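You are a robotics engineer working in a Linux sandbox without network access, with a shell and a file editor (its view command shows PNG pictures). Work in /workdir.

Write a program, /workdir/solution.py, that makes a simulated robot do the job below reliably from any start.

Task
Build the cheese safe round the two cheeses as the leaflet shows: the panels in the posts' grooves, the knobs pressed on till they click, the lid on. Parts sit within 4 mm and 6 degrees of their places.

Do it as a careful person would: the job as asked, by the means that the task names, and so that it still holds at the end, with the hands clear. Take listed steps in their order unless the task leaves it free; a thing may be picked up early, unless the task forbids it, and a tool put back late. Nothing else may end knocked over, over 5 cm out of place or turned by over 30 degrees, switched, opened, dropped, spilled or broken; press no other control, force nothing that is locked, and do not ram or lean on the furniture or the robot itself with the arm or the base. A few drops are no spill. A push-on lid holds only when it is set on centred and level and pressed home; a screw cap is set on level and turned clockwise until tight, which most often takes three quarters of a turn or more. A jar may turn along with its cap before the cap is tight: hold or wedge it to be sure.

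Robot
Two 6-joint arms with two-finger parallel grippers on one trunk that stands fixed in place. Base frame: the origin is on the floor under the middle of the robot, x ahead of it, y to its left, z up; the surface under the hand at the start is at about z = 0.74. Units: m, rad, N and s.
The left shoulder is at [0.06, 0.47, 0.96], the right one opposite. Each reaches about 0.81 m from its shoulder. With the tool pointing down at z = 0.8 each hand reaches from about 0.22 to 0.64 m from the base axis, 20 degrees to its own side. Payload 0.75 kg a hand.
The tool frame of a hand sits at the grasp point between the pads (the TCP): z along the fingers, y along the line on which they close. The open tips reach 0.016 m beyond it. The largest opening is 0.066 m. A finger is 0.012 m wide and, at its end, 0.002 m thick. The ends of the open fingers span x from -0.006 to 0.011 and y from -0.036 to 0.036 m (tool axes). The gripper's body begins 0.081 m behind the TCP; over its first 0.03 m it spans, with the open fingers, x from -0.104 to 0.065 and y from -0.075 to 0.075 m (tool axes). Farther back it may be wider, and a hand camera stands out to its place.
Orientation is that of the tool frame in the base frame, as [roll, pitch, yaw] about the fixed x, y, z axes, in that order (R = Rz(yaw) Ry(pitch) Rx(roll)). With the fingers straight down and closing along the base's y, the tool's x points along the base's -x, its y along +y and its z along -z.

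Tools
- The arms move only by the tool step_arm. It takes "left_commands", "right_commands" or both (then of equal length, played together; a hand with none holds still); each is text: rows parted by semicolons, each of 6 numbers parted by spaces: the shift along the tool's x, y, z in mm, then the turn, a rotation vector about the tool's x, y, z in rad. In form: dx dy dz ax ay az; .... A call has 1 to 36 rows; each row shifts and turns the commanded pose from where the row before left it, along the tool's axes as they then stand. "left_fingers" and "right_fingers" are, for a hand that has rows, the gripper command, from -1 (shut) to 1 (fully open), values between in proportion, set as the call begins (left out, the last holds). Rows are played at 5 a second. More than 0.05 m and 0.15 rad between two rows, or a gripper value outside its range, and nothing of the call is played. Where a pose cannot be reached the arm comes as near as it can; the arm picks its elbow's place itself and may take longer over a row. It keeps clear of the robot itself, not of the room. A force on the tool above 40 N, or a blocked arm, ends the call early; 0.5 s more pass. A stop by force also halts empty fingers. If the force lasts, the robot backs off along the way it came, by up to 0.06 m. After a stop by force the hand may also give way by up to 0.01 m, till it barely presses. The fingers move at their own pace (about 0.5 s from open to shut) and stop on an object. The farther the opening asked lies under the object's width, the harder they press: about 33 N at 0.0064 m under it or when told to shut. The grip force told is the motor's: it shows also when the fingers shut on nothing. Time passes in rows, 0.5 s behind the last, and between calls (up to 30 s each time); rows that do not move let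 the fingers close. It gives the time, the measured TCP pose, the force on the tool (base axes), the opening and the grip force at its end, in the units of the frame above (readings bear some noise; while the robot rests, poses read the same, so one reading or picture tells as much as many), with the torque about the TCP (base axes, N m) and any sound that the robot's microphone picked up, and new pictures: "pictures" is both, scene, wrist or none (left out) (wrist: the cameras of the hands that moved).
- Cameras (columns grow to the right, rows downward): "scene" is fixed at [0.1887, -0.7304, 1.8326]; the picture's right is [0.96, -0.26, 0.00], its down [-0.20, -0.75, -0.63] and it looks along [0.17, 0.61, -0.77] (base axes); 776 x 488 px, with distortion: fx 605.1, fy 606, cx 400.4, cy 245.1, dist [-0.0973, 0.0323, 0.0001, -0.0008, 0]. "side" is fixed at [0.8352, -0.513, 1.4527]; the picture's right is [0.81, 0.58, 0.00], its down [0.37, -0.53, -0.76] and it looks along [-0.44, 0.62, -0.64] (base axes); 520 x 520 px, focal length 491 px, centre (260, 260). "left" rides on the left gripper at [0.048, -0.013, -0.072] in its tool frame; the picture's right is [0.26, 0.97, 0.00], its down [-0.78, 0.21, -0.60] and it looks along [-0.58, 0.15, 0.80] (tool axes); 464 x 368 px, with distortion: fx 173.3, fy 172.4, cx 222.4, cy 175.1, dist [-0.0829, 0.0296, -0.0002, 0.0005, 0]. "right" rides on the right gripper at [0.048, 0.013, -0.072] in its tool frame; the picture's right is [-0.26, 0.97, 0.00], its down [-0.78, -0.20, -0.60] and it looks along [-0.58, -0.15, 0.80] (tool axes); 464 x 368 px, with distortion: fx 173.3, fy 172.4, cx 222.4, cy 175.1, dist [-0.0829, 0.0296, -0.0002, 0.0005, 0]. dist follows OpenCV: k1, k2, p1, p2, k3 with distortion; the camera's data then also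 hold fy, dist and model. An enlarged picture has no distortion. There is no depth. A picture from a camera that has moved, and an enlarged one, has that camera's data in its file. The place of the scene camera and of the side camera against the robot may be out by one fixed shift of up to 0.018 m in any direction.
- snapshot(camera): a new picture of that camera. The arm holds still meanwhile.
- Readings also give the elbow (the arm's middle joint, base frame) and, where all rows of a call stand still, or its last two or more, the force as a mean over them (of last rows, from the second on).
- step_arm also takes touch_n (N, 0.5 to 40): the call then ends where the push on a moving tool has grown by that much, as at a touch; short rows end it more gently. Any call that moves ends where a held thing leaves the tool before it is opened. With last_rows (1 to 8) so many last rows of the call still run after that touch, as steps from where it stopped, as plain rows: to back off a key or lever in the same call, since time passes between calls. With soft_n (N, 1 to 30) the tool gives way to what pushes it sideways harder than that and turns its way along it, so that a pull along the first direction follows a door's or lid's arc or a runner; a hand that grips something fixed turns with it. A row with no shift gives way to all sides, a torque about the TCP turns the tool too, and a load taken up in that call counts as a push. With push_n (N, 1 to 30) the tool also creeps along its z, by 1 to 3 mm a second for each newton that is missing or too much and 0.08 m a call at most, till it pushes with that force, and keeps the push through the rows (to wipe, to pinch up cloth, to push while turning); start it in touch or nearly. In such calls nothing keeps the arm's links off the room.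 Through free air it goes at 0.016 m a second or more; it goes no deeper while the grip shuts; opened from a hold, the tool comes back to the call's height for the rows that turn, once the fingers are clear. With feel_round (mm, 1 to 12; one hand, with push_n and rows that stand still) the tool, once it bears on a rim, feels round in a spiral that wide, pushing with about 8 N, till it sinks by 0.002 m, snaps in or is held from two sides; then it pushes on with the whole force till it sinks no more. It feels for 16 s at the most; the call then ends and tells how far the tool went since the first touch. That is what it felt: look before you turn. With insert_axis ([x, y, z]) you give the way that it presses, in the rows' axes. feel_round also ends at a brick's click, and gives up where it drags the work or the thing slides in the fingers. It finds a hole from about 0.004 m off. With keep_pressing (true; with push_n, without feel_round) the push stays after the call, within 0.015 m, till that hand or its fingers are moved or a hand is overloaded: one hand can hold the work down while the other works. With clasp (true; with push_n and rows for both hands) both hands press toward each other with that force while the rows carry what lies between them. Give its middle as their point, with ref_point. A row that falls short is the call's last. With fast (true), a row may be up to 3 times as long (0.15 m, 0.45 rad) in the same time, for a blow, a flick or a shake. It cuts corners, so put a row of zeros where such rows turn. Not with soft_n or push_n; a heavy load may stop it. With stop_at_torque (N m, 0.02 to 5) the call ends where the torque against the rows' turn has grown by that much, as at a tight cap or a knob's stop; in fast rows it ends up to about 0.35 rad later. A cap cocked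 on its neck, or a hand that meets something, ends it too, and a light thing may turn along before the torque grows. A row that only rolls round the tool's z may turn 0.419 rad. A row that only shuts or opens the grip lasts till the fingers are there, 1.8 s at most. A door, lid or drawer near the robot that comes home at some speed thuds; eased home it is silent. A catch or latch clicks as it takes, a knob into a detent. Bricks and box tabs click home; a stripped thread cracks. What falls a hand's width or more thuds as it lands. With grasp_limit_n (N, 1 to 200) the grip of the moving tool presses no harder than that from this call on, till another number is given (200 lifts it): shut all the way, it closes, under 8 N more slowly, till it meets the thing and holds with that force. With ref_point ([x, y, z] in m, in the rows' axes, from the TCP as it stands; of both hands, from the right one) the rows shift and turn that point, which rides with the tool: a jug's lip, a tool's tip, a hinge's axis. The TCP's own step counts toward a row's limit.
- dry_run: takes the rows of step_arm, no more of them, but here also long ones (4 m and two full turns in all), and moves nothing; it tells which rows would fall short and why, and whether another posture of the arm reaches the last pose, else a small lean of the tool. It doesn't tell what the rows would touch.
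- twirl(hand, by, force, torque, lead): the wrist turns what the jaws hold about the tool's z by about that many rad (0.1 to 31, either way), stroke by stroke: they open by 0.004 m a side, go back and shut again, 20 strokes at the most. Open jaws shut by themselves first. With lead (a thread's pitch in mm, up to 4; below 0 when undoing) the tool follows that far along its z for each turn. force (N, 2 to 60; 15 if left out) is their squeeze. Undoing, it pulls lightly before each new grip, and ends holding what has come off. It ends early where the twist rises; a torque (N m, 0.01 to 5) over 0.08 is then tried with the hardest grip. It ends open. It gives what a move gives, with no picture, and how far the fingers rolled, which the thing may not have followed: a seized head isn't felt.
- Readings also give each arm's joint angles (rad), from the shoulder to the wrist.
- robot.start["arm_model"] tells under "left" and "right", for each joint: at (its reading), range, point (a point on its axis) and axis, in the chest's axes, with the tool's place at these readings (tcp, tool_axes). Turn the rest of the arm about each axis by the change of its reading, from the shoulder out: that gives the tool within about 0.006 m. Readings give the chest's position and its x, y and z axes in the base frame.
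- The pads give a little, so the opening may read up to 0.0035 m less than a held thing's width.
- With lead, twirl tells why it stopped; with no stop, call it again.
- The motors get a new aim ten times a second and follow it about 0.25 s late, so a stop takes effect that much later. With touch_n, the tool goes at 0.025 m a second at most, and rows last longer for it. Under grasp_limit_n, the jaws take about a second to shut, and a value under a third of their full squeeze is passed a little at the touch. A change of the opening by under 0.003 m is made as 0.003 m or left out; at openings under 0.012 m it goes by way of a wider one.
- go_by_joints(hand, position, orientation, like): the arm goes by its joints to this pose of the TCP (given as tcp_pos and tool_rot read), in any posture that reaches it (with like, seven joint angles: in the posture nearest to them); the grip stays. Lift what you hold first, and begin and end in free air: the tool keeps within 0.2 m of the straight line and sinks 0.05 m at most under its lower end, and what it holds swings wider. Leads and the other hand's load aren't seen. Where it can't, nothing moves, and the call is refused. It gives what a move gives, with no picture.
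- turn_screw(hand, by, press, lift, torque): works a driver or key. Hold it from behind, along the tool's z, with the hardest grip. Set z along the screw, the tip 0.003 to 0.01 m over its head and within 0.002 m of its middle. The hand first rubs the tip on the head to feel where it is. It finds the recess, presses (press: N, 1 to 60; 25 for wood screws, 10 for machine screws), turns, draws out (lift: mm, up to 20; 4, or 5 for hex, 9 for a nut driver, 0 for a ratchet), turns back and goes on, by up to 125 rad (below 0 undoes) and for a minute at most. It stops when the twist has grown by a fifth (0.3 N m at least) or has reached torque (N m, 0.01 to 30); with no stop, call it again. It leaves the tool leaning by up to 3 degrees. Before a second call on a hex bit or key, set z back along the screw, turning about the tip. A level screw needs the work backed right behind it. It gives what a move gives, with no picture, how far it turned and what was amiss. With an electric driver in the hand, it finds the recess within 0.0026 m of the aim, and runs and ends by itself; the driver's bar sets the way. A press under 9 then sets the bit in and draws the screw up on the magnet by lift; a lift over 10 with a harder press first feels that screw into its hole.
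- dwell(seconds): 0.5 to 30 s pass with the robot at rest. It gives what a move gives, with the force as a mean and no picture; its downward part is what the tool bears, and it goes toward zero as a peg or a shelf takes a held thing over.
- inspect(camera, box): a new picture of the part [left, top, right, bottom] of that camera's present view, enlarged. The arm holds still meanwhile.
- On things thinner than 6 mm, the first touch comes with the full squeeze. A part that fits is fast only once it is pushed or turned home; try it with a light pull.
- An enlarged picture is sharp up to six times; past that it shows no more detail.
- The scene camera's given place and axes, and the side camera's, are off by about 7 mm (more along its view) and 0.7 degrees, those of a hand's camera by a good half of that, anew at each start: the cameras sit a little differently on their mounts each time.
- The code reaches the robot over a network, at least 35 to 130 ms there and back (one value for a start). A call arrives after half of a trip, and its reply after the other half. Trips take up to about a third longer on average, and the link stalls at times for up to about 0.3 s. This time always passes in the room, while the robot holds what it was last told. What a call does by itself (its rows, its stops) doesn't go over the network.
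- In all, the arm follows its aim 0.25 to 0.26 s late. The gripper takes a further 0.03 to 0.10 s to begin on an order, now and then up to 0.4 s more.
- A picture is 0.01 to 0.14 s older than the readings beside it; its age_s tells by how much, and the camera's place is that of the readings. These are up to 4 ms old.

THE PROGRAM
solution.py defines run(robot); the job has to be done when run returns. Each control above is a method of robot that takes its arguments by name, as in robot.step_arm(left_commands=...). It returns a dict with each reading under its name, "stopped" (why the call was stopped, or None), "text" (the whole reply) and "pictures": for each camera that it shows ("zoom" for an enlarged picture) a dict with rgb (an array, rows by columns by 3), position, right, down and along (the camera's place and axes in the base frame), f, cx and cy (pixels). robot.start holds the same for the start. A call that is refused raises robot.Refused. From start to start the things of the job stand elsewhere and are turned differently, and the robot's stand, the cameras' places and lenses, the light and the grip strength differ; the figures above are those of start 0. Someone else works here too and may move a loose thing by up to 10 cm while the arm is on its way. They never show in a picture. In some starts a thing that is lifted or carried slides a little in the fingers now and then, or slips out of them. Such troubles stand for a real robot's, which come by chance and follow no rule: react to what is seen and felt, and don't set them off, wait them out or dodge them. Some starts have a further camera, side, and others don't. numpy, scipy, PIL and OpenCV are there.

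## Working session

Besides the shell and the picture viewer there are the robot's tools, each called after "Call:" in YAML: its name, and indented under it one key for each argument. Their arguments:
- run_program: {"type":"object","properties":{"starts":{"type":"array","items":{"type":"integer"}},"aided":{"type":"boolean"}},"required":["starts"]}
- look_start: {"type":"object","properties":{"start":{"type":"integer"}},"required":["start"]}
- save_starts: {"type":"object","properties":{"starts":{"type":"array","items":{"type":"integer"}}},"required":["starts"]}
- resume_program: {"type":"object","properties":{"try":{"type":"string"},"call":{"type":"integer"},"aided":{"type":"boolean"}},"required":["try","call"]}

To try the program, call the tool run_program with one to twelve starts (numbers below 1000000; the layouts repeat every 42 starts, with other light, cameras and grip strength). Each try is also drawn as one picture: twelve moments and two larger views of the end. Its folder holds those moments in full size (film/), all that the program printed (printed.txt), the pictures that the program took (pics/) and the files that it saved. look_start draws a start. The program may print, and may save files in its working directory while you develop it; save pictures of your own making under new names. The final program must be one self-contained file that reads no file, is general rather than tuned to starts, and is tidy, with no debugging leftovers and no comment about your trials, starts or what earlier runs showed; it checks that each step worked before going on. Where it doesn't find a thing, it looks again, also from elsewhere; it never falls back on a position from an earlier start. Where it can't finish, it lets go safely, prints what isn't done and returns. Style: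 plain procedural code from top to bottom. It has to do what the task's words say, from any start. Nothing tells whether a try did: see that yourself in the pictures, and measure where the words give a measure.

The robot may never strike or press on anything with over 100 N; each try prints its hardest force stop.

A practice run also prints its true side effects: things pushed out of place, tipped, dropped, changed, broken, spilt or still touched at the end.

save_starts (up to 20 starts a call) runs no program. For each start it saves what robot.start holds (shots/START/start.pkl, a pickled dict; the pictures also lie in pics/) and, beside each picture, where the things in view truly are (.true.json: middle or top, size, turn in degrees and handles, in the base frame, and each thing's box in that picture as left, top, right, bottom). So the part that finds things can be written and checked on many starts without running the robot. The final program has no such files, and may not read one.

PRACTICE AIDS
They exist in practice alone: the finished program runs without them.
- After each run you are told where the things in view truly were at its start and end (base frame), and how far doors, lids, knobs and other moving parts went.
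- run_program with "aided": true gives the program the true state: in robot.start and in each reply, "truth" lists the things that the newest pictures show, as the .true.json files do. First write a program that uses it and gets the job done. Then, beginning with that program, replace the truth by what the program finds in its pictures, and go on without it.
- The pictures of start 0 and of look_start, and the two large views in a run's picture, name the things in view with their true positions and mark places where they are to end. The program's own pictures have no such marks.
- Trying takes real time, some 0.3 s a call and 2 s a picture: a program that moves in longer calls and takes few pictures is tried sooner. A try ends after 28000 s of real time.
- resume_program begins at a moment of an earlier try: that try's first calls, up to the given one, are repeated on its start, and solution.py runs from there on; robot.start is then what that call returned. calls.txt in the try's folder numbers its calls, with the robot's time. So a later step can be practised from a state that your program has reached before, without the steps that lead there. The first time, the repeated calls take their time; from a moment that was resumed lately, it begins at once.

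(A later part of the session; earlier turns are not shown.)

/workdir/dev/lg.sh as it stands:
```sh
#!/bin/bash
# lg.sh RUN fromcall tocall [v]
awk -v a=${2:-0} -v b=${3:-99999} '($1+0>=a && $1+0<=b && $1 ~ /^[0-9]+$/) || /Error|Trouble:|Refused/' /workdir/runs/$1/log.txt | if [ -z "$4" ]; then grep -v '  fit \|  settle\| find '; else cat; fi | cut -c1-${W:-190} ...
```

View /workdir/runs/027_start28/film.png

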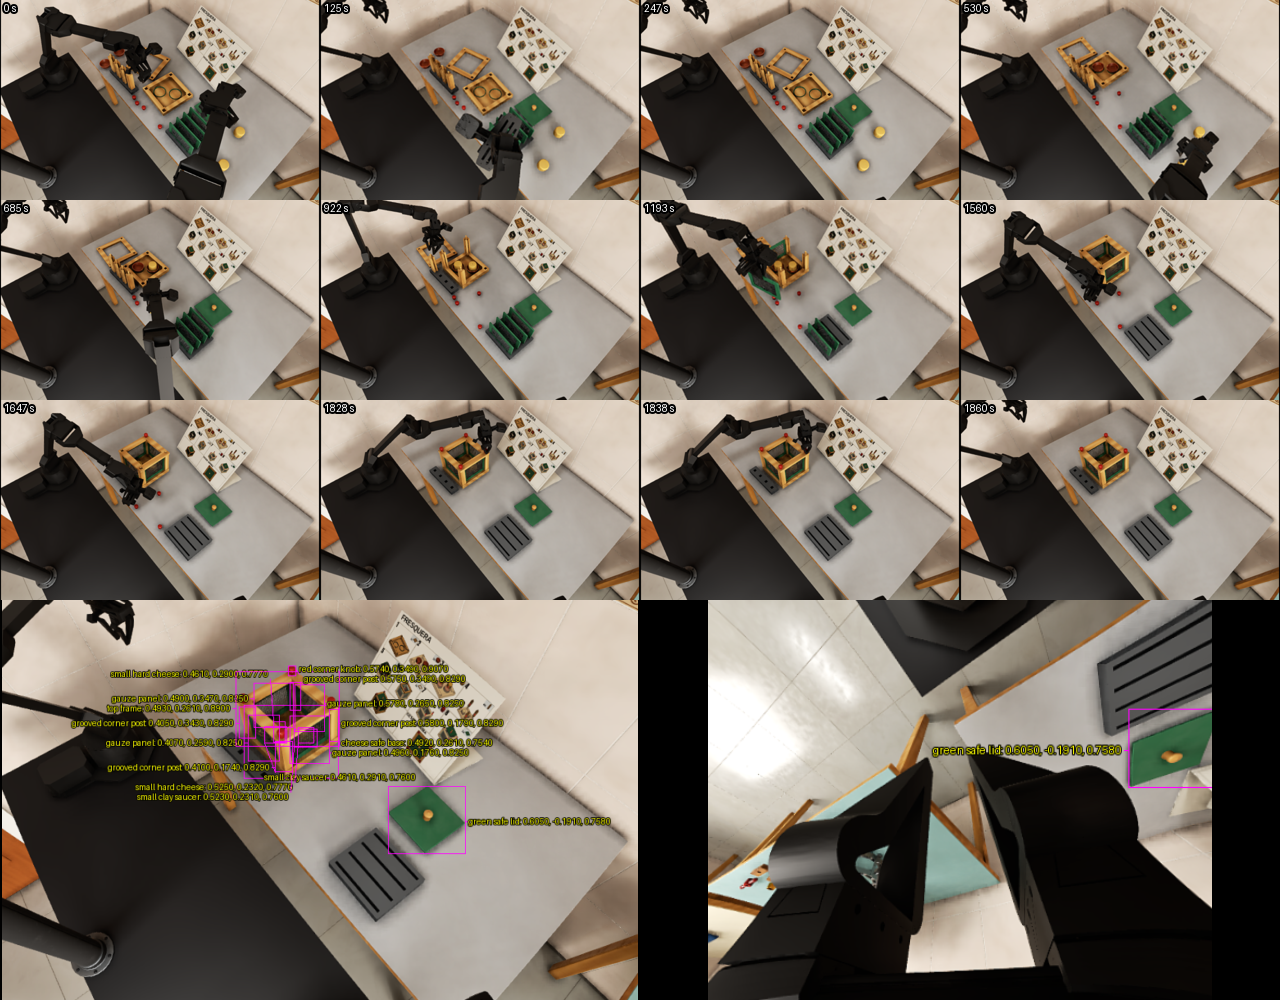

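```bash
cd /workdir; W=170 bash dev/lg.sh 027_start28 1365 1402; cat dev/src/80_skills.py
```

```text
1369 1798 lower 0.0 [ 0.1 0.3 0. -0.6 4.1 3.7] F [-8.7 16.2 4. ]
1371 1800 closed 20.6 31.4
1376 1804 grip moved 2.2 w 20.6
1376 1804 set_into left
1376 1804 ===== set cpu 178 wall 1913
1381 1812 grip moved 0.3 w 20.6
1388 1817 grip moved 0.3 w 20.6
1392 1822 lower 0.0 [ 0.1 0.2 -2.4 -0.1 -0.2 -2.3] F [-21.6 10.8 -3.4]
1394 1824 PRINT Trying again: a straight move is out of reach.
1394 1824 ===== recover cpu 180 wall 1945
1398 1824 ===== knob cpu 180 wall 1947
1398 1824 PRINT Trying again: no way to bring a knob into place.
1398 1824 ===== recover cpu 183 wall 1951
1402 1824 ===== knob cpu 183 wall 1955
1402 1824 PRINT Trying again: no way to bring a knob into place.
1402 1824 ===== recover cpu 185 wall 1958
# ---------------------------------------------------------------- taking and setting

LEANS = [(0, y * MM, 0, -y / 100, 0, 0) for y in (5, -5)] + [(x * MM, 0, 0, 0, x / 100, 0) for x in (5, -5)]


def holds(hand, thing):
    return abs(ARM[hand]['width'] - size_of(thing, 'width')) < (2.9 * MM if size_of(thing, 'width') < 0.01 else 5 * MM)


def wiggle(hand):
    """Moves the tool's aim round in small level circles, keeping its push.  Tells whether it got through."""
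    aim = ARM[hand]['aim']
    angles = np.arange(1, 17) * np.pi / 4
    ring = [joints_for(hand, shift(r * np.cos(a), r * np.sin(a)) @ tool_at(hand, aim), 0.1)
            for r, a in zip(np.minimum(angles, 4) * MM, angles)]
    return send(hand, [q for q in ring if q is not None] + [aim] * 2)


def lower(hand, T, step=7 * MM, give=3.5 * MM):
    """Moves the tool straight to T in short steps.  Gives how far short of T it was held up, or 0.

    A held thing that sticks is wiggled.
    """
    start = tool_at(hand)
    length = norm(T[:3, 3] - start[:3, 3])
    way, n = unit(T[:3, 3] - start[:3, 3]), int(length / step) + 1
    short = lambda: (T[:3, 3] - tool_at(hand)[:3, 3]) @ way
    for left in np.linspace(length, 0, n + 1)[1:]:
        through = glide(hand, shift(*-left * way) @ T, 0.4 * length / n + 1e-4, learn=False)
        if through and short() > left + give and left > 0 and ARM[hand]['held']:
            through = wiggle(hand)
        if not through or short() > left + give:
            return max(short(), 1e-4)
    return 0.0


def approach(hand, thing, grasp):
    """Brings the open fingers round a thing, looking at it on the way."""
    held = holder_of(thing)
    anchor(hand, ARM[hand]['aim'])
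    travel(hand, thing['pose'] @ grasp @ shift(z=-BACK), size_of(thing, 'opening'))
    for back in (0.022, 0.0):
        rest(hand)
        if back and not held:
            watch_table(hand)
        before = thing['pose']
        pictures = close_ups([hand], [thing])
        if not held and not thing['askew']:
            group = group_of(root_thing(thing))
            locate(group, hand, pictures + (close_ups([hand], group) if len(group) > 1 and back else []))
        if held or thing['on'] or thing['askew']:
            fit = fit_freely(thing, pictures, hand, thing['pose'] @ grasp, [3 * MM] * 3 + [0.04] * 3, LEANS)
            if not plausible(fit):
                thing['lost'] = not held
                raise Trouble('the %s is not seen clearly' % thing['kind'])
            set_pose(thing, fit['pose'])
        if norm((before @ grasp - thing['pose'] @ grasp)[:3, 3]) > 0.01:
            raise Moved('the %s has moved' % thing['kind'])
        T = thing['pose'] @ grasp
        if back:
            glide(hand, T @ shift(z=-back))
            settle(hand, T @ shift(z=-back), within=1.2 * MM)
        elif lower(hand, T, 0.012, 5.5 * MM):
            glide(hand, T @ shift(z=-BACK))
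            thing['failed'].append(grasp)
            raise Trouble('the fingers met something at the %s' % thing['kind'])
    settle(hand, T, within=1.0 * MM, tries=3)


def close_on(hand, thing):
    rest(hand, 2, fingers=0.0)
    rest(hand, 2)
    if not holds(hand, thing):
        thing['failed'].append(inv(thing['pose']) @ tool_at(hand))
        let_go(hand, size_of(thing, 'opening'))
        raise Trouble('the grip on the %s failed' % thing['kind'])


def take_hold(hand, thing):
    ARM[hand].update(held=thing, grip=inv(tool_at(hand)) @ thing['pose'])
    thing.update(on=None, seated=False, askew=False)


def let_go(hand, opening):
    """Opens the fingers and draws them back."""
    ARM[hand].update(held=None, grip=None)
    rest(hand, 2, fingers=opening)
    glide(hand, tool_at(hand) @ shift(z=-BACK), 0.008)


def check_hold(hand):
    """Lets the arm come to rest and makes sure that the hand still holds its thing."""
    thing = ARM[hand]['held']
    rest(hand)
    if ARM[hand]['width'] < 1.2 * MM:
        ARM[hand].update(held=None, grip=None)
        thing.update(lost=True, askew=True, pose=shift(z=TABLE - corners_of([thing])[:, 2].min()) @ thing['pose'])
        raise Trouble('the %s has slipped out of the hand' % thing['kind'])


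def draw_clear(hand):
    """Makes sure that the hand holds its thing, and lifts it till it is clear of all others."""
    thing = ARM[hand]['held']
    check_hold(hand)
    for _ in range(8):
        if gap_between([thing], shapes_of(all_but([thing]))) < 4 * MM:
            glide(hand, shift(z=0.02) @ tool_at(hand), 0.005)
            check_hold(hand)


def pick(hand, thing, grasp):
    park(OTHER[hand])
    approach(hand, thing, grasp)
    close_on(hand, thing)
    take_hold(hand, thing)
    glide(hand, shift(z=LIFT) @ tool_at(hand), 0.005)
    draw_clear(hand)
    measure_grip(hand, close_ups([hand] + fixed_cameras(), [thing]))


def best_goal(hand, places, rise):
    """Of the held thing's poses in these places, the cost of the one that suits the grip best, and that pose."""
    thing, goals = ARM[hand]['held'], [(np.inf, None)]
    for slack, extra in ((0.0, 0), (0.05, 2)):
        stance = stance_of(hand, thing, rise, slack=slack)
        goals += [(extra + stance(T @ inv(ARM[hand]['grip'])), T) for T in like_poses(thing, places)]
    return min(goals, key=lambda goal: goal[0])


def set_into(hand, holder, seats, rise, entry):
    """Sets the held thing into the one of the holder's seats that suits the grip best, and lets go.  Gives the seat.

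    The thing is brought rise above it and starts to enter it entry above it.
    """
    thing = ARM[hand]['held']
    goal = best_goal(hand, seats, rise)[1]
    if goal is None:
        raise Trouble('the %s cannot be set in with this grip' % thing['kind'])
    seat = inv(holder['pose']) @ goal
    tool = lambda height: shift(z=height) @ holder['pose'] @ seat @ inv(ARM[hand]['grip'])
    ends = lambda: apply(ARM[hand]['grip'], size_of(thing, 'ends'))

    def look():
        check_hold(hand)
        there = [thing, new_thing(thing['kind'], holder['pose'] @ seat)] if rise < 0.1 else [thing]
        pictures = close_ups([hand] + fixed_cameras(), there, 0.015)
        measure_grip(hand, pictures)
        locate(group_of(holder), hand, pictures + close_ups([hand], group_of(holder)))

    travel(hand, tool(rise))
    look()
    for _ in range(3):
        glide(hand, tool(entry + 4 * MM), 0.005)
        settle(hand, tool(entry + 4 * MM), ends(), 1.2 * MM)
        look()
        settle(hand, tool(entry + 4 * MM), ends())
        if lower(hand, tool(0)) < (5 if thing['kind'] == 'knob' else 3) * MM:
            check_hold(hand)
            let_go(hand, size_of(thing, 'opening'))
            thing.update(pose=holder['pose'] @ seat, on=holder)
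            return seat
    glide(hand, tool(rise), 0.005)
    raise Trouble('the %s does not go into its place' % thing['kind'])


def check_seat(hand, thing, seat):
    """Measures a part that has been let go and notes it as seated if it sits right."""
    base = THINGS[0]
    thing['seated'] = False
    rest(hand)
    pictures = close_ups([hand] + fixed_cameras(), [thing], 0.015)
    locate(group_of(base), hand, pictures + close_ups([hand], group_of(base)))
    along = 0.3 * MM if thing['kind'] == 'panel' else 3 * MM
    fit = fit_freely(thing, pictures, hand, thing['pose'], [along, 3 * MM, 3 * MM] + [0.05] * 3)
    thing.update(pose=fit['pose'], lost=not plausible(fit))
    miss = untwist(inv(base['pose'] @ seat) @ fit['pose'])
    if thing['lost'] or norm(miss[:2]) > 2.8 * MM or abs(miss[2]) > 3.2 * MM or norm(miss[3:]) > 0.09:
        raise Trouble('the %s does not sit right' % thing['kind'])
    thing.update(pose=base['pose'] @ seat @ twist(miss * (1, 1, 0, 0, 0, 0) * (thing['kind'] in ('saucer', 'cheese'))), seated=True)


def clicked():
    return 'snap' in LINK['heard'] or 'click' in LINK['heard']


def pressing_pose(hand, knob):
    """The most upright tool pose with the shut fingertips on a knob, and the point of them that touches it.

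    A tool that has to lean does so sideways, so that the fingertips' long edge stays level.
    """
    top, stance = apply(knob['pose'], np.array([0, 0, 23 * MM])), stance_of(hand, knob, LIFT, slack=0.05)
    heading, options = np.arctan2(*(top - SHOULDER[hand])[1::-1]), []
    for tilt, side in [(0, 0)] + list(itertools.product(np.radians((0, 4, 8, 12, 17, 23, 30, 38, 46)), (1, -1))):
        R = downward((0, 0, 0), heading, tilt)[:3, :3] @ rz(side * np.pi / 2)
        tip = np.array([2.5, -2 * np.clip(R[2, 1] / 0.1, -1, 1), 16]) * MM
        T = pose(R, top - R @ tip)
        options.append((stance(T) + 3 * tilt, T, tip))
    cost, T, tip = min(options, key=lambda option: option[0])
    if cost == np.inf:
        raise Trouble('a knob cannot be reached for pressing')
    return T, tip


def press_home(hand, knob):
    """Presses a knob straight down with the shut fingertips, harder step by step, till it clicks."""
    T, tip = pressing_pose(hand, knob)
    travel(hand, shift(z=0.015) @ T, 0.0)
    glide(hand, shift(z=5 * MM) @ T, 0.004)
    settle(hand, shift(z=5 * MM) @ T, tip[None])
    glide(hand, T, 0.003, learn=False)
    points, axes, tool = joint_axes(hand, ARM[hand]['q'])
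    q, levers = ARM[hand]['q'], np.cross(axes, apply(tool, tip) - points)
    forth, back = friction_lag(hand, q, 1), friction_lag(hand, q, -1)
    start, aside = q + (forth + back) / 2 - (forth - back) / 2 * np.clip(levers[:, 2] / 0.02, -1, 1), np.zeros(2)
    springs = inv(levers[:, :2].T @ (levers[:, :2] / STIFFNESS[:, None]))
    for force in range(3, 60, 3):
        aim = start + levers @ np.r_[aside, -force] / STIFFNESS
        if not send(hand, [aim] * 2) or clicked() or LINK['reply'][hand + '_contact_force'][2] > 36:
            break
        aside += 0.6 * springs @ np.clip((apply(T, tip) - apply(tool_at(hand), tip))[:2], -2 * MM, 2 * MM)
    glide(hand, shift(z=0.035) @ T, 0.008, learn=False)
    rest(hand, 2, fingers=size_of(knob, 'opening'))


def table_goal(hand, T):
    """Like best_goal for a place on the table; it lies a little higher where the fingers reach below the thing."""
    for height in (0, 3 * MM, 7 * MM):
        cost, goal = best_goal(hand, [shift(z=height) @ T], LIFT)
        if goal is not None:
            break
    return cost, goal


def set_down(hand, T):
    """Stands the held thing on the table at T."""
    thing = ARM[hand]['held']
    T = table_goal(hand, T)[1]
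    if T is None:
        raise Trouble('the %s cannot be set down with this grip' % thing['kind'])
    tool = lambda height: shift(z=height) @ T @ inv(ARM[hand]['grip'])
    travel(hand, tool(LIFT))
    check_hold(hand)
    measure_grip(hand, close_ups([hand] + fixed_cameras(), [thing]))
    watch_table(hand)
    glide(hand, tool(8 * MM), 0.006)
    if lower(hand, tool(-1 * MM), 5 * MM) > 8 * MM:
        glide(hand, tool(LIFT), 0.006)
        raise Trouble('the %s met something on its way down' % thing['kind'])
    check_hold(hand)
    thing['pose'] = pose(rz(yaw_of(thing['pose'])), (*thing['pose'][:2, 3], TABLE))
    let_go(hand, size_of(thing, 'opening'))
    rest(hand)
    locate([thing], hand, close_ups([hand], [thing]))


def lay_down(hand, spot):
    """Lowers the held thing as it hangs till it meets the table at the spot, and lets go."""
    thing, T = ARM[hand]['held'], tool_at(hand)
    lowest = apply(T, hand_points(size_of(thing, 'opening'), thing, ARM[hand]['grip']))[:, 2].min()
    T = shift(*(spot - middle_of(thing))[:2], TABLE - lowest) @ T
    travel(hand, shift(z=LIFT) @ T)
    lower(hand, T, 5 * MM)
    let_go(hand, size_of(thing, 'opening'))
    thing.update(lost=True, askew=True)


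def hand_over(giver, thing, second, meeting):
    taker = OTHER[giver]
    travel(giver, meeting @ inv(ARM[giver]['grip']))
    check_hold(giver)
    measure_grip(giver, close_ups([giver] + fixed_cameras(), [thing]))
    approach(taker, thing, second)
    close_on(taker, thing)
    take_hold(taker, thing)
    let_go(giver, size_of(thing, 'opening'))
    park(giver)
    check_hold(taker)
    measure_grip(taker, close_ups([taker] + fixed_cameras(), [thing]))


def slide(hand, thing, grasp, site):
    """Draws the base or a rack over the table to the site, holding it or a thing that stands in it."""
    root = root_thing(thing)
    park(OTHER[hand])
    approach(hand, thing, grasp)
    close_on(hand, thing)
    grip, group = inv(tool_at(hand)) @ resting_pose(root), group_of(root)
    glide(hand, site @ inv(grip), 0.005, learn=False)
    T = tool_at(hand) @ grip
    move_things(group, pose(rz(yaw_of(T)), (*T[:2, 3], TABLE)) @ inv(root['pose']))
    glide(hand, tool_at(hand) @ shift(z=-0.5 * MM), learn=False)
    let_go(hand, size_of(thing, 'opening'))
    rest(hand)
    locate(group, hand, close_ups([hand] + fixed_cameras(), group))
```

```bash
cd /workdir; cat dev/src/50_motion.py dev/src/30_arm.py
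```

```text
# ---------------------------------------------------------------- moving

PARK = {'left': downward((0.22, 0.56, 1.08), 0.3), 'right': downward((0.22, -0.56, 1.08), -0.3)}


def friction_lag(hand, q, way):
    """How far the command has to lead each joint that moves the given way (1 or -1)."""
    load = abs(weight_torque(hand, q)[1])
    ahead = np.array([0.003, 0.008 - 0.0017 * load, 0.004, 0.004, 0.004, 0.004]) + ARM[hand]['lag'][0]
    back = np.array([-0.003, -0.014 - 0.0037 * load, -0.011, -0.004, -0.004, -0.004]) + ARM[hand]['lag'][1]
    return np.where(way > 0, ahead, back)


def send(hand, aims, fingers=None, **options):
    """Commands a series of joint aims, one row each.  Tells whether they were all played."""
    arm, rows = ARM[hand], []
    last = arm['command']
    for aim in aims:
        T = links(hand, aim)[2]
        whole = untwist(inv(last) @ T)
        n = int(max(norm(whole[:3]) / 0.048, norm(whole[3:]) / 0.145)) + 1
        rows += [between(last, T, (k + 1) / n) for k in range(n)]
        last = T
    if fingers is not None:
        options[hand + '_fingers'] = float(np.clip(2 * fingers / OPENING - 1, -1, 1))
    for first in range(0, len(rows), 36):
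        poses = [arm['command']] + rows[first:first + 36]
        steps = [untwist(inv(A) @ B) for A, B in zip(poses, poses[1:])]
        options[hand + '_commands'] = ';'.join('%.4f %.4f %.4f %.6f %.6f %.6f' % (*s[:3] / MM, *s[3:]) for s in steps)
        reply = take_readings(LINK['robot'].step_arm(**options))
        if reply['stopped'] or 'out of reach' in reply['text']:
            arm.update(command=read_tool(reply, hand), aim=arm['q'], stopped=(reply['stopped'] or 'out of reach').split(';')[0])
            anchor(hand, arm['q'] + (friction_lag(hand, arm['q'], 1) + friction_lag(hand, arm['q'], -1)) / 2)
            return False
        arm['command'] = poses[-1]
    arm['aim'] = aims[-1]
    return True


def anchor(hand, q):
    """Goes by joints to q; after that the robot's commanded pose is known exactly."""
    T = links(hand, q)[2]
    angles = Rotation.from_matrix(T[:3, :3]).as_euler('xyz')
    try:
        reply = take_readings(LINK['robot'].go_by_joints(
            hand=hand, position=T[:3, 3].tolist(), orientation=angles.tolist(), like=np.insert(q, 2, 0).tolist()))
    except LINK['robot'].Refused:
        return
    ARM[hand].update(command=read_tool(reply, hand) if reply['stopped'] else T, aim=ARM[hand]['q'] if reply['stopped'] else q)


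def follow(hand, path, learn=True, **options):
    """Moves through joint vectors, one a row, leading each joint by its friction.  Tells whether it got through."""
    arm = ARM[hand]
    start = mark = arm['q']
    aim, way, aims = arm['aim'], np.zeros(6), []
    for q in path:
        moves = np.abs(q - mark) > 0.0008
        way = np.where(moves, np.sign(q - mark), way)
        lag = friction_lag(hand, q, way)
        if len(path) == 1:
            lag = way * np.maximum(way * lag - 0.0015, way * (aim - mark))
        aim, mark = np.where(moves, q + lag, aim), np.where(moves, q, mark)
        aims.append(aim)
    if not send(hand, aims + [aim], **options):
        return False
    if learn:
        surplus = np.clip(aim - arm['q'] - friction_lag(hand, arm['q'], way), -0.008, 0.008)
        for side, sign in enumerate((1, -1)):
            arm['lag'][side] += 0.3 * surplus * ((way == sign) & (np.abs(arm['q'] - start) > 0.004))
        arm['lag'] = np.clip(arm['lag'], -0.012, 0.012)
    return True


def rest(hand, rows=1, **options):
    return send(hand, [ARM[hand]['aim']] * rows, **options)


def travel_of(hand, a, b):
    """Roughly how far the hand and what it holds sweep between two joint vectors."""
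    return float(norm((a - b) * (0.5, 0.55, 0.45, 0.25, 0.3, 0.17)))


def straight(hand, A, B, step):
    """Joint vectors along the straight line from one tool pose to another, or None if it leaves the reach."""
    whole = untwist(inv(A) @ B)
    n = int(max(norm(whole[:3]), 0.2 * norm(whole[3:])) / step) + 1
    path = [joints_for(hand, between(A, B, (k + 1) / n), 0.08) for k in range(n)]
    return None if any(q is None for q in path) else path


def glide(hand, T, step=0.012, **options):
    """Moves the tool straight to T.  Tells whether it got through without a stop."""
    path = straight(hand, tool_at(hand), T, step)
    if path is None:
        raise Trouble('a straight move is out of reach')
    return follow(hand, path, **options)


def settle(hand, T, points=np.zeros((1, 3)), within=0.8 * MM, tries=5):
    """Nudges the joints till the given points of the tool frame lie where they do with the tool at T."""
    for _ in range(tries):
        miss = (apply(tool_at(hand), points) - apply(T, points)) * (1, 1, 0.6)
        if norm(miss).max() < within or not glide(hand, T):
            return


# ---------------------------------------------------------------- keeping clear

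def obstacles(hand):
    """The solids that a hand has to keep clear of."""
    things = [t for t in THINGS if t is not ARM[hand]['held']]
    return solids(shapes_of(things) + list(ROOM.values()) + arm_shapes(OTHER[hand]))


def hand_points(width, load=None, grip=None):
    """Skin points in the tool frame: of the hand at this opening, and of a thing held at the pose grip."""
    items = finger_shapes(np.eye(4), width) + [(PALM, np.eye(4))]
    if load is not None:
        items.append((SHAPE[load['kind']], grip))
    return np.concatenate([apply(T, shape['points']) for shape, T in items])


def room_at(hand, q, points, scene):
    forearm = apply(links(hand, q)[1], FOREARM['points'])
    return min(clearance(apply(tool_at(hand, q), points), scene), clearance(forearm, scene))


def find_route(hand, goal, width, wish=0.022):
    """Joint vectors to pass on straight joint moves that lead to goal, if possible wish clear of everything."""
    arm, scene = ARM[hand], obstacles(hand)
    points = hand_points(width, arm['held'], arm['grip'])
    ends = [(q, room_at(hand, q, points, scene)) for q in (arm['q'], goal)]

    def clear(a, b):
        n = int(travel_of(hand, a, b) / 0.015) + 1
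        for share in sorted(np.arange(1, n + 1) / n, key=lambda s: (s * 7.3) % 1):
            q = a + (b - a) * share
            need = min([wish] + [room - 0.003 + 0.15 * max(0, travel_of(hand, q, end) - 0.04) for end, room in ends])
            if room_at(hand, q, points, scene) < need:
                return False
        return True

    if clear(arm['q'], goal):
        return [goal]
    trees, random = ([[arm['q']]], [[goal]]), np.random.default_rng(0)
    for attempt in range(260):
        own, other = trees[attempt % 2], trees[1 - attempt % 2]
        branch = own[random.integers(len(own))] if attempt > 60 else own[0]
        T = tool_at(hand, branch[-1])
        step = random.uniform((-0.03, -0.03, 0.01), (0.03, 0.03, min(0.18, 0.025 + 0.005 * attempt)))
        step += unit((SHOULDER[hand] - T[:3, 3]) * (1, 1, 0)) * random.uniform(-0.02, 0.12) * (attempt > 14)
        q = joints_for(hand, shift(*step) @ T if attempt % 10 < 8 else T @ shift(z=-random.uniform(0.02, 0.08)))
        if q is None or not clear(branch[-1], q):
            continue
        own.append(branch + [q])
        for match in sorted(other, key=lambda b: travel_of(hand, q, b[-1]) - 3 * tool_at(hand, b[-1])[2, 3])[:2]:
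            if clear(q, match[-1]):
                route = own[-1] + match[::-1]
                return (route[::-1] if attempt % 2 else route)[1:]
    if wish > 0.01:
        return find_route(hand, goal, width, 0.008)
    raise Trouble('no free way for the %s arm' % hand)


def travel(hand, T, fingers=None):
    """Takes the tool through free air to T, setting off and arriving gently."""
    arm, goal = ARM[hand], joints_for(hand, T, 0.05)
    if goal is None:
        raise Trouble('out of reach for the %s arm' % hand)
    route = np.array([arm['q']] + find_route(hand, goal, max(arm['width'], fingers or 0)))
    marks = np.r_[0, np.cumsum([travel_of(hand, a, b) + 1e-9 for a, b in zip(route, route[1:])])]
    path, done = [], 0.0
    while done < marks[-1]:
        done += min(0.024 if arm['held'] else 0.034, 0.006 + 0.6 * done, 0.005 + 0.45 * (marks[-1] - done))
        path.append(np.array([np.interp(done, marks, column) for column in route.T]))
    if not follow(hand, path, fingers=fingers):
        raise Trouble('the %s arm was stopped: %s' % (hand, arm['stopped']))
    if norm(untwist(inv(T) @ tool_at(hand)) * (1, 1, 1, 0.2, 0.2, 0.2)) > 0.03:
        anchor(hand, arm['q'])
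        raise Trouble('the %s arm did not arrive' % hand)


def park(hand):
    if norm(tool_at(hand)[:3, 3] - PARK[hand][:3, 3]) > 0.05:
        travel(hand, PARK[hand])
# ---------------------------------------------------------------- arm model
# Joint vectors are in terms of the readings.  An arm's calibration turns them into true poses: it holds
# joint offsets (6), the camera's shift on the hand (6), the shoulder's shift (6) and each joint's sag (6).

TURN = {'left': -1.0, 'right': 1.0}
SHOULDER = {'left': np.array([0.06, 0.47, 0.96]), 'right': np.array([0.06, -0.47, 0.96])}
ELBOW_OUT, LINK_LENGTH, HAND_LENGTH = 0.05955, 0.3, 0.1998
JOINT_LOW = np.array([-1.7, -1.2, 0.42, -2.3, 0.15, -2.9])
JOINT_HIGH = np.array([2.2, 1.14, 2.7, 2.3, 2.05, 2.9])
JOINT_END = np.array([3.0, 1.2, 3.0, 3.0, 2.17, 3.0])
CALIBRATION_SPREAD = np.r_[0.02, 0.01, 0.01, [0.05] * 3, 0.003, 0.003, 0.007, [0.005] * 3,
                           0.008, 0.008, 0.003, [0.004] * 3, 1e-5, 0.0005, 0.001, [0.003] * 3]
STIFFNESS = np.array([50, 265, 227, 12, 37, 10])    # N m / rad
OPENING = 0.066


def links(hand, q):
    """Poses of upper arm, forearm and tool of the ideal arm."""
    s = TURN[hand]
    upper = pose(rz(s * q[0]) @ ry(q[1]), SHOULDER[hand])
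    fore = upper @ pose(ry(q[2]), (ELBOW_OUT, 0, LINK_LENGTH))
    R = rz(s * q[3]) @ ry(q[4]) @ rz(s * q[5])
    return upper, fore, fore @ pose(R, R[:, 2] * HAND_LENGTH + (0, 0, LINK_LENGTH))


def joint_axes(hand, q):
    """A point on each joint's axis, the axes, and the tool pose of the ideal arm."""
    s = TURN[hand]
    upper, fore, tool = links(hand, q)
    wrist = tool[:3, 3] - HAND_LENGTH * tool[:3, 2]
    points = np.array([upper[:3, 3], upper[:3, 3], fore[:3, 3], wrist, wrist, wrist])
    pitch = fore[:3, :3] @ rz(s * q[3])[:, 1]
    return points, np.array([(0, 0, s), upper[:3, 1], upper[:3, 1], s * fore[:3, 2], pitch, s * tool[:3, 2]]), tool


def weight_torque(hand, q):
    points, axes, tool = joint_axes(hand, q)
    upper = points[1] + 0.7 * (points[2] - points[1])
    fore = (points[2] + points[3]) / 2
    palm = points[3] + 0.09 * tool[:3, 2] - 0.01 * tool[:3, 0]
    arm = 0.9 * (palm - points)
    arm[:3] += 0.8 * (fore - points[:3])
    arm[:2] += 0.8 * (upper - points[:2])
    return 9.81 * (axes[:, 1] * arm[:, 0] - axes[:, 0] * arm[:, 1])


def ideal_joints(hand, T):
    """Joints of the ideal arm (elbow up, wrist bent down) for a tool pose, or None out of reach."""
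    s = TURN[hand]
    w = T[:3, 3] - HAND_LENGTH * T[:3, 2] - SHOULDER[hand]
    a, b, crook = np.hypot(ELBOW_OUT, LINK_LENGTH), LINK_LENGTH, np.arctan2(ELBOW_OUT, LINK_LENGTH)
    c = (w @ w - a * a - b * b) / (2 * a * b)
    if abs(c) > 1:
        return None
    heading, bend = np.arctan2(w[1], w[0]), np.arccos(c)
    rise = np.arctan2(np.hypot(w[0], w[1]), w[2]) - np.arctan2(b * np.sin(bend), a + b * c)
    M = (rz(heading) @ ry(rise + bend)).T @ T[:3, :3]
    return np.array([s * heading, rise - crook, bend + crook, s * np.arctan2(M[1, 2], M[0, 2]),
                     np.arccos(np.clip(M[2, 2], -1, 1)), s * np.arctan2(M[2, 1], -M[2, 0])])


def root_of(hand, cal):
    return pose(None, SHOULDER[hand]) @ twist(cal[12:18]) @ pose(None, -SHOULDER[hand])


def tool_at(hand, q=None, cal=None):
    """The true tool pose at these joint readings (the present ones if left out)."""
    q = ARM[hand]['q'] if q is None else q
    cal = ARM[hand]['cal'] if cal is None else cal
    return root_of(hand, cal) @ links(hand, q + cal[:6] + cal[18:] * weight_torque(hand, q))[2]


def eye_of(hand, cal=None):
    """The hand camera's pose in the tool frame."""
    return CAMERA[hand]['mount'] @ twist((ARM[hand]['cal'] if cal is None else cal)[6:12])


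def joints_for(hand, T, slack=0.0):
    """The joint readings that put the tool truly at T, or None beyond the joints' working range."""
    cal = ARM[hand]['cal']
    q = ideal_joints(hand, inv(root_of(hand, cal)) @ T)
    if q is None:
        return None
    q = q - cal[:6]
    q = q - cal[18:] * weight_torque(hand, q)
    return q if np.all(q > JOINT_LOW - slack) and np.all(q < np.minimum(JOINT_HIGH + slack, JOINT_END)) else None


def finger_shapes(T, width):
    mirror = pose(np.diag([1.0, -1.0, 1.0]))
    return [(FINGER, T @ shift(y=width / 2)), (FINGER, T @ mirror @ shift(y=width / 2))]


def arm_shapes(hand):
    arm, T = ARM[hand], tool_at(hand)
    upper, fore, _ = links(hand, arm['q'])
    return finger_shapes(T, arm['width']) + [(PALM, T), (FOREARM, fore), (UPPER_ARM, upper)]


def read_tool(reply, hand):
    return pose(Rotation.from_euler('xyz', reply[hand + '_tool_rot']).as_matrix(), reply[hand + '_tcp_pos'])


def take_readings(reply):
    """Notes a reply.  The coarse joint readings are refined with the tool pose; held things move along."""
    LINK['reply'] = reply
    LINK['heard'] += str(reply.get('heard', ''))
    for hand in HANDS:
        q = np.delete(np.array(reply[hand + '_joint angles'], float), 2)
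        points, axes, tool = joint_axes(hand, q)
        seen = read_tool(reply, hand)
        miss = np.r_[seen[:3, 3] - tool[:3, 3], untwist(seen @ inv(tool))[3:]]
        noise = np.repeat([0.15 * MM, 0.001], 3)
        J = np.c_[np.cross(axes, tool[:3, 3] - points), axes].T / noise[:, None]
        q += np.linalg.solve(J.T @ J + np.eye(6) / 0.0006 ** 2, J.T @ (miss / noise))
        ARM[hand].update(q=q, width=reply[hand + '_gripper_width'])
        if ARM[hand]['held']:
            ARM[hand]['held']['pose'] = tool_at(hand) @ ARM[hand]['grip']
    return reply
```

```bash
cd /workdir; cat dev/src/65_things.py; sed -n 1,135p dev/src/70_plan.py
```

```text
# ---------------------------------------------------------------- keeping track of the things
# A thing has a kind, a pose and the thing that it sits in ('on'; None on the table or in a hand).  Also noted:
# whether it is seated in the safe and has clicked there, its slot in a rack ('home'), whether it is lost or lies
# askew after a fall, and the grasps that failed on it.

ROUND = ('saucer', 'cheese', 'knob')
LOOKOUTS = {'left': ((0.34, 0.62), (0.5, 0.5), (0.42, 0.3), (0.32, 0.12)),
            'right': ((0.34, -0.4), (0.5, -0.34), (0.42, -0.14))}


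def new_thing(kind, T=shift(z=TABLE), on=None):
    home = on and (on, inv(on['pose']) @ T)
    return dict(kind=kind, pose=T, on=on, seated=False, clicked=False, home=home, lost=False, askew=False, failed=[])


def root_thing(thing):
    return root_thing(thing['on']) if thing['on'] else thing


def holder_of(thing):
    return next((hand for hand in HANDS if ARM[hand]['held'] is thing), None)


def group_of(thing):
    """The thing and all that sits in it."""
    return [thing] + [t for child in THINGS if child['on'] is thing for t in group_of(child)]


def all_but(things):
    return [t for t in THINGS if not any(t is s for s in things)]


def corners_of(things):
    return np.concatenate([apply(T, shape['corners']) for shape, T in shapes_of(things)])


def move_things(things, motion):
    for thing in things:
        thing['pose'] = motion @ thing['pose']


def displacement(thing, T):
    """How far the thing's corners lie from the nearest ones of a like thing at the pose T."""
    corners = SHAPE[thing['kind']]['corners']
    return norm(apply(thing['pose'], corners)[:, None] - apply(T, corners)).min(1).max()


def level_pose(thing):
    return pose(rz(yaw_of(thing['pose'])), thing['pose'][:3, 3] * (1, 1, 0))


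def resting_pose(thing):
    """The thing's pose; if it stands on the table, without the small lean and lift that measuring gives it."""
    return thing['pose'] if thing['on'] or thing['askew'] or holder_of(thing) else level_pose(thing) @ shift(z=TABLE)


def standing_body(things, slack):
    """Things as one body that may have slid by slack on the table.  Those inside the safe's walls are left out."""
    walled = any(thing['kind'] == 'panel' for thing in things)
    turn = 1e-4 if things[0]['kind'] in ROUND and lean_of(things[0]['pose']) < 0.5 else 0.06
    return (shapes_of([thing for thing in things if not (walled and thing['kind'] in ROUND)]),
            shift(*things[0]['pose'][:3, 3]), [slack, slack, 0.7 * slack, slack, slack, turn])


def convincing(fit):
    matched = fit['match'] > 0.5 or fit['share'] > 0.72 and fit['count'] > 200
    return matched and fit['count'] >= 20 and fit['colour'] > (0.4 if fit['count'] > 600 else 0.55)


def merit_of(fit):
    return (fit['match'] + fit['share']) / 2 * fit['colour']


def plausible(fit):
    """Whether a fit is good enough to bear out a pose that is expected anyway."""
    return convincing(fit) or fit['share'] > 0.55 and fit['colour'] > 0.6 and fit['count'] > 100


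def outdoes(fit, other):
    """Whether a fit is clearly better than another."""
    better = merit_of(fit) > 1.08 * merit_of(other) and fit['share'] > other['share'] - 0.02
    return convincing(fit) and (better or not plausible(other))


def shown_share(things, view):
    """How much of the things lies in the view and is not hidden by other things or by the robot."""
    points = corners_of(things)
    points = points[::len(points) // 100 + 1]
    within = inside(view['lens'], pixels(view['lens'], apply(inv(view['pose']), points)))
    return np.mean(within & ~hidden(points, view['pose'][:3, 3], solids(shapes_of(all_but(things)) + view['robot'])))


def best_views(views, point, count):
    """The views that show the point largest, well inside the picture and not behind the robot."""
    def size(view):
        seen = apply(inv(view['pose']), point[None])
        if not inside(view['lens'], pixels(view['lens'], seen), 15)[0] or hidden(point[None], view['pose'][:3, 3], solids(view['robot']))[0]:
            return 0
        return view['lens']['f'][0] / norm(seen[0])
    return sorted(views, key=size)[-count:]


def find_group(things, views, area, known):
    """Searches the area for things that form one body, in a place that none of the known things takes up.

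    Moves them there and gives the merit of the match, or 0 if they are not found.
    """
    origin, kind = level_pose(things[0]), things[0]['kind']
    upright = lean_of(things[0]['pose']) < 0.5 or lean_of(things[0]['pose']) > 2.6
    period = 1 if kind in ROUND and upright else 90 if kind in ('frame', 'lid') else 360
    yaws = yaw_of(origin) + np.radians(np.arange(0, period, 4))
    taken, before = solids(shapes_of(known)), [t['pose'] for t in things]
    alike = [t for t in known if t['kind'] in ROUND and TINT[t['kind']] == TINT[kind]]
    places = search(cuts_of(things, origin), views, area, yaws, 8, 0.02, alike)
    best, merit, first = before, 0.0, None
    for score, place in places:
        for thing, T in zip(things, before):
            thing['pose'] = place @ inv(origin) @ T
        cores = solids(shapes_of(things))[1][:, :3]
        if score < max(0.35 if kind == 'knob' else 0.2, 0.75 * (first or 0)) or clearance(cores, taken) < 0:
            continue
        pictures = best_views(views, things[0]['pose'][:3, 3], 5)
        if max(shown_share(things, picture) for picture in pictures) < 0.3:
            continue
        fit, = fit_bodies([standing_body(things, 4 * MM)], pictures, shapes_of(all_but(things)), (4, 2.5, 1.5, 1))
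        if convincing(fit) and score * merit_of(fit) > merit:
            best, merit = [fit['motion'] @ t['pose'] for t in things], score * merit_of(fit)
            first = first or score
    for thing, T in zip(things, best):
        thing['pose'] = T
    return merit


def in_place(things, views):
    """Whether one of the views shows the things where they are noted, or none of them shows that place at all."""
    shown = False
    for view in best_views(views, things[0]['pose'][:3, 3], 3)[::-1]:
        fit, = fit_bodies([standing_body(things, 4 * MM)], [view], shapes_of(all_but(things)), (4, 2.5, 1.5, 1))
        place = things[0]['pose'][:3, 3]
        if fit['match'] > 0.62 and fit['colour'] > 0.55 and norm(apply(fit['motion'], place) - place) < 0.01:
            return True
        shown |= fit['count'] >= 16 and shown_share(things, view) > 0.55
    return not shown


def has_moved(things, views):
    """Searches for a group round its place.  Where it is found elsewhere, that is noted."""
    before = things[0]['pose']
    find_group(things, views, around(before[:3, 3], 0.135), all_but(things))
    if displacement(things[0], before) > 0.012:
        return True
    move_things(things, before @ inv(things[0]['pose']))
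    return False


def take_stock(names):
    """Looks with these cameras whether anything on the table has moved, and notes where to.  Gives what has."""
    views = [take_picture(name) for name in names]
    groups = [group_of(t) for t in THINGS if not (t['on'] or t['lost'] or holder_of(t))]
    return [group[0] for group in groups if not in_place(group, views) and has_moved(group, views)]


def look_round(jitter=0.0):
    """Whole views of the table from both hands' lookouts and from the fixed cameras."""
    views = []
    for hand in HANDS:
        park(OTHER[hand])
        for x, y in LOOKOUTS[hand]:
            target = np.array([x + 0.05 + jitter, y - jitter, TABLE])
            eye = target + unit((SHOULDER[hand] - target) * (1, 1, 0)) * (0.1 + jitter) + (0, 0, 0.4)
            travel(hand, gaze(eye, target, hand, 0.0, ahead=0.1))
            views.append(take_picture(hand))
    park('right')
    return views + [take_picture(name) for name in CAMERA if name not in HANDS]


def survey(base, views):
    """Finds all the parts."""
    THINGS[:] = [new_thing('base', base)]
    post_rack, panel_rack = new_thing('post_rack'), new_thing('panel_rack')
    wanted = [[new_thing('frame')], [new_thing('lid')],
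              [panel_rack] + [new_thing('panel', shift(y=y * MM, z=TABLE + 5 * MM), panel_rack) for _, y in PANEL_SLOTS],
              [post_rack] + [new_thing('post', shift(x=x * MM, z=TABLE + 22 * MM), post_rack) for x, _ in POST_SLOTS]]
    wanted += [[new_thing(kind)] for kind in ['saucer'] * 2 + ['cheese'] * 2 + ['knob'] * 4]
    views = views[::4]
    for jitter in (0.0, 0.05, -0.04):
        views = views + look_round(jitter)
        for things in list(wanted):
            if find_group(things, views, WHOLE_TABLE, THINGS):
                THINGS.extend(things)
                wanted = [other for other in wanted if other is not things]
        if not wanted:
            break
    else:
        raise Trouble('not found: ' + ', '.join(things[-1]['kind'] for things in wanted))
    ground = corners_of(THINGS)[:, :2]
    LINK['ground'] = ConvexHull(ground).equations
    LINK['middle'] = base[1, 3]
    near = ground[np.abs(ground[:, 1] - base[1, 3]) < 0.12, 0].max()
    lean = pose(ry(0.3), (max(near + 0.025, 0.66), base[1, 3], TABLE))
    ROOM['leaflet'] = box_shape((0, -0.25, -0.05), (0.3, 0.4, 0.4))[0], lean
    del ROOM['unknown']
# ---------------------------------------------------------------- planning grasps
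# Per kind, in mm: where the pads take it, how many like ways round it can be taken, its width there, the opening
# to come with, how far above its seat it starts to enter it, how high it is brought, and the points that enter.

PAD = shift(x=2.5 * MM, z=6 * MM)
BACK, LIFT = 0.05, 0.034
TILTS = [(a, 0) for a in (0, 15, -15, 30, -30, 42, -42, 52)] + [(a, 0.2) for a in (8, 22, 36, 47, 60)]
HANDLING = dict(
    base=dict(at=(0, 88.2, 23), ways=4, width=23, opening=40, entry=0, rise=3),
    saucer=dict(at=(0, 33.2, 19.5), ways=18, width=3.6, opening=15, entry=4, rise=34, ends=circle(30, 0, n=4)),
    cheese=dict(at=(0, 0, 31), ways=18, width=47.5, opening=66, entry=0, rise=38, ends=circle(22, 0, n=4)),
    post=dict(at=(0, 0, 100), ways=4, width=25.5, opening=40, entry=17, rise=34, ends=square(10, -17)),
    panel=dict(at=(0, 0, 106), ways=2, width=6, opening=22, entry=116, rise=152, ends=square(78, 0, half_y=3)),
    frame=dict(at=(0, 85, 12.5), ways=4, width=29.5, opening=46, entry=23, rise=40, ends=square(85, 0)),
    knob=dict(at=(0, 0, 16.5), ways=18, width=21, opening=38, entry=11, rise=30, ends=circle(8, 0, n=4)),
    lid=dict(at=(0, 0, 29), ways=16, width=24, opening=42, entry=8, rise=42, ends=square(68, 0)))
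SYMMETRY = dict(base=1, saucer=18, cheese=18, post=1, panel=2, frame=4, knob=18, lid=4)


def size_of(thing, key):
    return HANDLING[thing['kind']][key] * MM


def turns(n):
    return [pose(rz(2 * np.pi * k / n)) for k in range(n)]


@functools.cache
def grasps_of(kind):
    """Tool poses in a thing's own frame for taking it, each with its cost: the plain and upright ones are cheapest."""
    how, grasps = HANDLING[kind], []
    at = pose(rx(-0.29 if kind == 'saucer' else 0), np.array(how['at']) * MM)
    ways = [(turn, 0) for turn in turns(how['ways'])]
    if how['ways'] > 4:
        ways += [(turn @ pose(rz(np.pi / how['ways'])), 0.3) for turn, _ in ways]
    if kind in ('panel', 'base'):
        ways += [(turn @ shift(x=x), 0.3) for turn, _ in ways for x in (-0.025, 0.025)]
    for (degrees, odd), (turn, extra) in itertools.product(TILTS, ways):
        tilt = np.radians(degrees)
        grasps += [(turn @ at @ downward((0, 0, 0), yaw, tilt) @ inv(PAD), 1.6 * tilt ** 2 + 0.15 * (tilt < 0) + odd + extra)
                   for yaw in ((0, np.pi) if how['at'][1] else (0,))]
    if kind in ('knob', 'cheese', 'post'):
        grasps += [(shift(z=1.5 * MM) @ grasp @ shift(z=-6 * MM), cost + 0.8) for grasp, cost in grasps if grasp[2, 2] > -0.8]
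    points, own = hand_points(how['opening'] * MM), solids([(SHAPE[kind], np.eye(4))])
    return sorted((pair for pair in grasps if clearance(apply(pair[0], points), own) > 1.5 * MM), key=lambda pair: pair[1])


def strain(q):
    """How unwelcome a posture is: stretched out, near a joint's end or with the forearm rolled far."""
    over = np.array([0.8 - q[2], 0.55 - q[4], abs(q[3]) - 1.0, abs(q[5]) - 2.3, q[2] - 2.35, q[1] - 0.9])
    return float(np.maximum(over, 0) @ (2.5, 2, 0.4, 0.7, 1, 1) + 0.03 * abs(q[5]))


def stance_of(hand, thing, rise, among=None, slack=0.0):
    """A function that tells what it costs to take or leave the thing with the tool at a pose (infinite: no way).

    The tool also has to get BACK from there with open fingers, and rise with the thing.  It has to keep clear of
    the (shape, pose) pairs among: all other things if left out, nothing at all if empty.  With slack the joints may
    go that far beyond their working range, and the hand may come closer to things.
    """
    points = hand_points(size_of(thing, 'opening'))
    margin = np.interp(-points[:, 2], (-0.012, 0.01, 0.06), (0.001, 0.003, 0.005)) * (0.25 if slack else 1)
    among = shapes_of(all_but(group_of(thing))) if among is None else among
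    scene, known = solids(among + list(ROOM.values())), {}

    def cost(T):
        key = tuple(np.round(T[:3].ravel(), 4))
        if key not in known:
            poses = [T, T @ shift(z=-BACK), shift(z=rise) @ T]
            postures = [joints_for(hand, P, slack) for P in poses]
            room = 0 if any(q is None for q in postures) else 4
            for P in poses if among else []:
                if room >= 1:
                    room = min(room, (distances(apply(P, points), scene) / margin).min())
            if among and room >= 1:
                room = min(room, clearance(apply(links(hand, postures[0])[1], FOREARM['points']), scene) / 0.006)
            known[key] = np.inf if room < 1 else max(map(strain, postures)) + np.interp(room, (1, 1.7, 4), (1.4, 0.7, 0))
        return known[key]
    return cost


def like_poses(thing, seats):
    return [seat @ turn for seat in seats for turn in turns(SYMMETRY[thing['kind']])]


def best_grasp(thing, taking, start, leaving=None, seats=()):
    """The cost of the cheapest grasp to take the thing at the pose start and leave it in one of the seats, and that grasp."""
    goals, best = like_poses(thing, seats), (np.inf, None)
    for grasp, cost in grasps_of(thing['kind']):
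        cost += 0.6 * sum(np.abs(grasp - failed).max() < 0.4 for failed in thing['failed'])
        if cost < best[0]:
            cost += taking(start @ grasp)
        if cost < best[0] and goals:
            cost += min(leaving(goal @ grasp) for goal in goals)
        if cost < best[0]:
            best = cost, grasp
    return best


def plan_carry(hand, thing, seats=(), rise=None, among=None):
    leaving = stance_of(hand, thing, rise or size_of(thing, 'rise'), among)
    return best_grasp(thing, stance_of(hand, thing, LIFT, among), resting_pose(thing), leaving, seats)


def outside_ground(places):
    """How far places lie outside the ground that the things stood on at first."""
    return (places[..., :2] @ LINK['ground'][:, :2].T + LINK['ground'][:, 2]).max(-1)


def table_spots(inset, step, among, gap):
    """Places at least inset within that ground and gap from the shapes among, and their distances from these."""
    spots = np.array([(x, y, TABLE) for x in np.arange(0.26, 0.74, step) for y in np.arange(-0.4, 0.8, step)])
    spots = spots[outside_ground(spots) < -inset]
    room = distances(spots + (0, 0, 6 * MM), solids(among), gap + 0.06)
    return spots[room > gap], room[room > gap]


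def plan_set_down(hand, thing, seats=(), among=None, keep_off=(), later=None):
    """A free spot to which a hand takes the thing, so that the left hand can take it on from there to a seat.

    By then the shapes later stand round it.  Gives the cost, the first hand's grasp and the spot.
    """
    among = shapes_of(all_but([thing])) if among is None else among
    first = stance_of(hand, thing, LIFT, among)
    second, last = (stance_of('left', thing, rise, later or among) for rise in (LIFT, size_of(thing, 'rise')))
    half = np.abs(SHAPE[thing['kind']]['corners'][:, :2]).max()
    spots, room = table_spots(0.6 * half - 0.018, 0.012, among + list(keep_off), half + 0.01)
    stretch = sum(np.maximum(0, np.abs(norm((spots - SHOULDER[h])[:, :2]) - 0.38) - 0.1) ** 2 for h in {hand, 'left'})
    edge = np.maximum(0, outside_ground(spots) + half + 0.01)
    liking = 10 * stretch + 8 * np.maximum(0, half + 0.05 - room) + 15 * edge + 0.2 * norm(spots - thing['pose'][:3, 3])
    best, tried = (np.inf, None, None), []
    for k in np.argsort(liking) if best_grasp(thing, first, resting_pose(thing))[1] is not None else []:
        if len(tried) >= (300 if best[0] > 3.5 else 15):
            break
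        if stretch[k] < 0.085 and all(norm(spots[k] - other) > 0.016 for other in tried):
```

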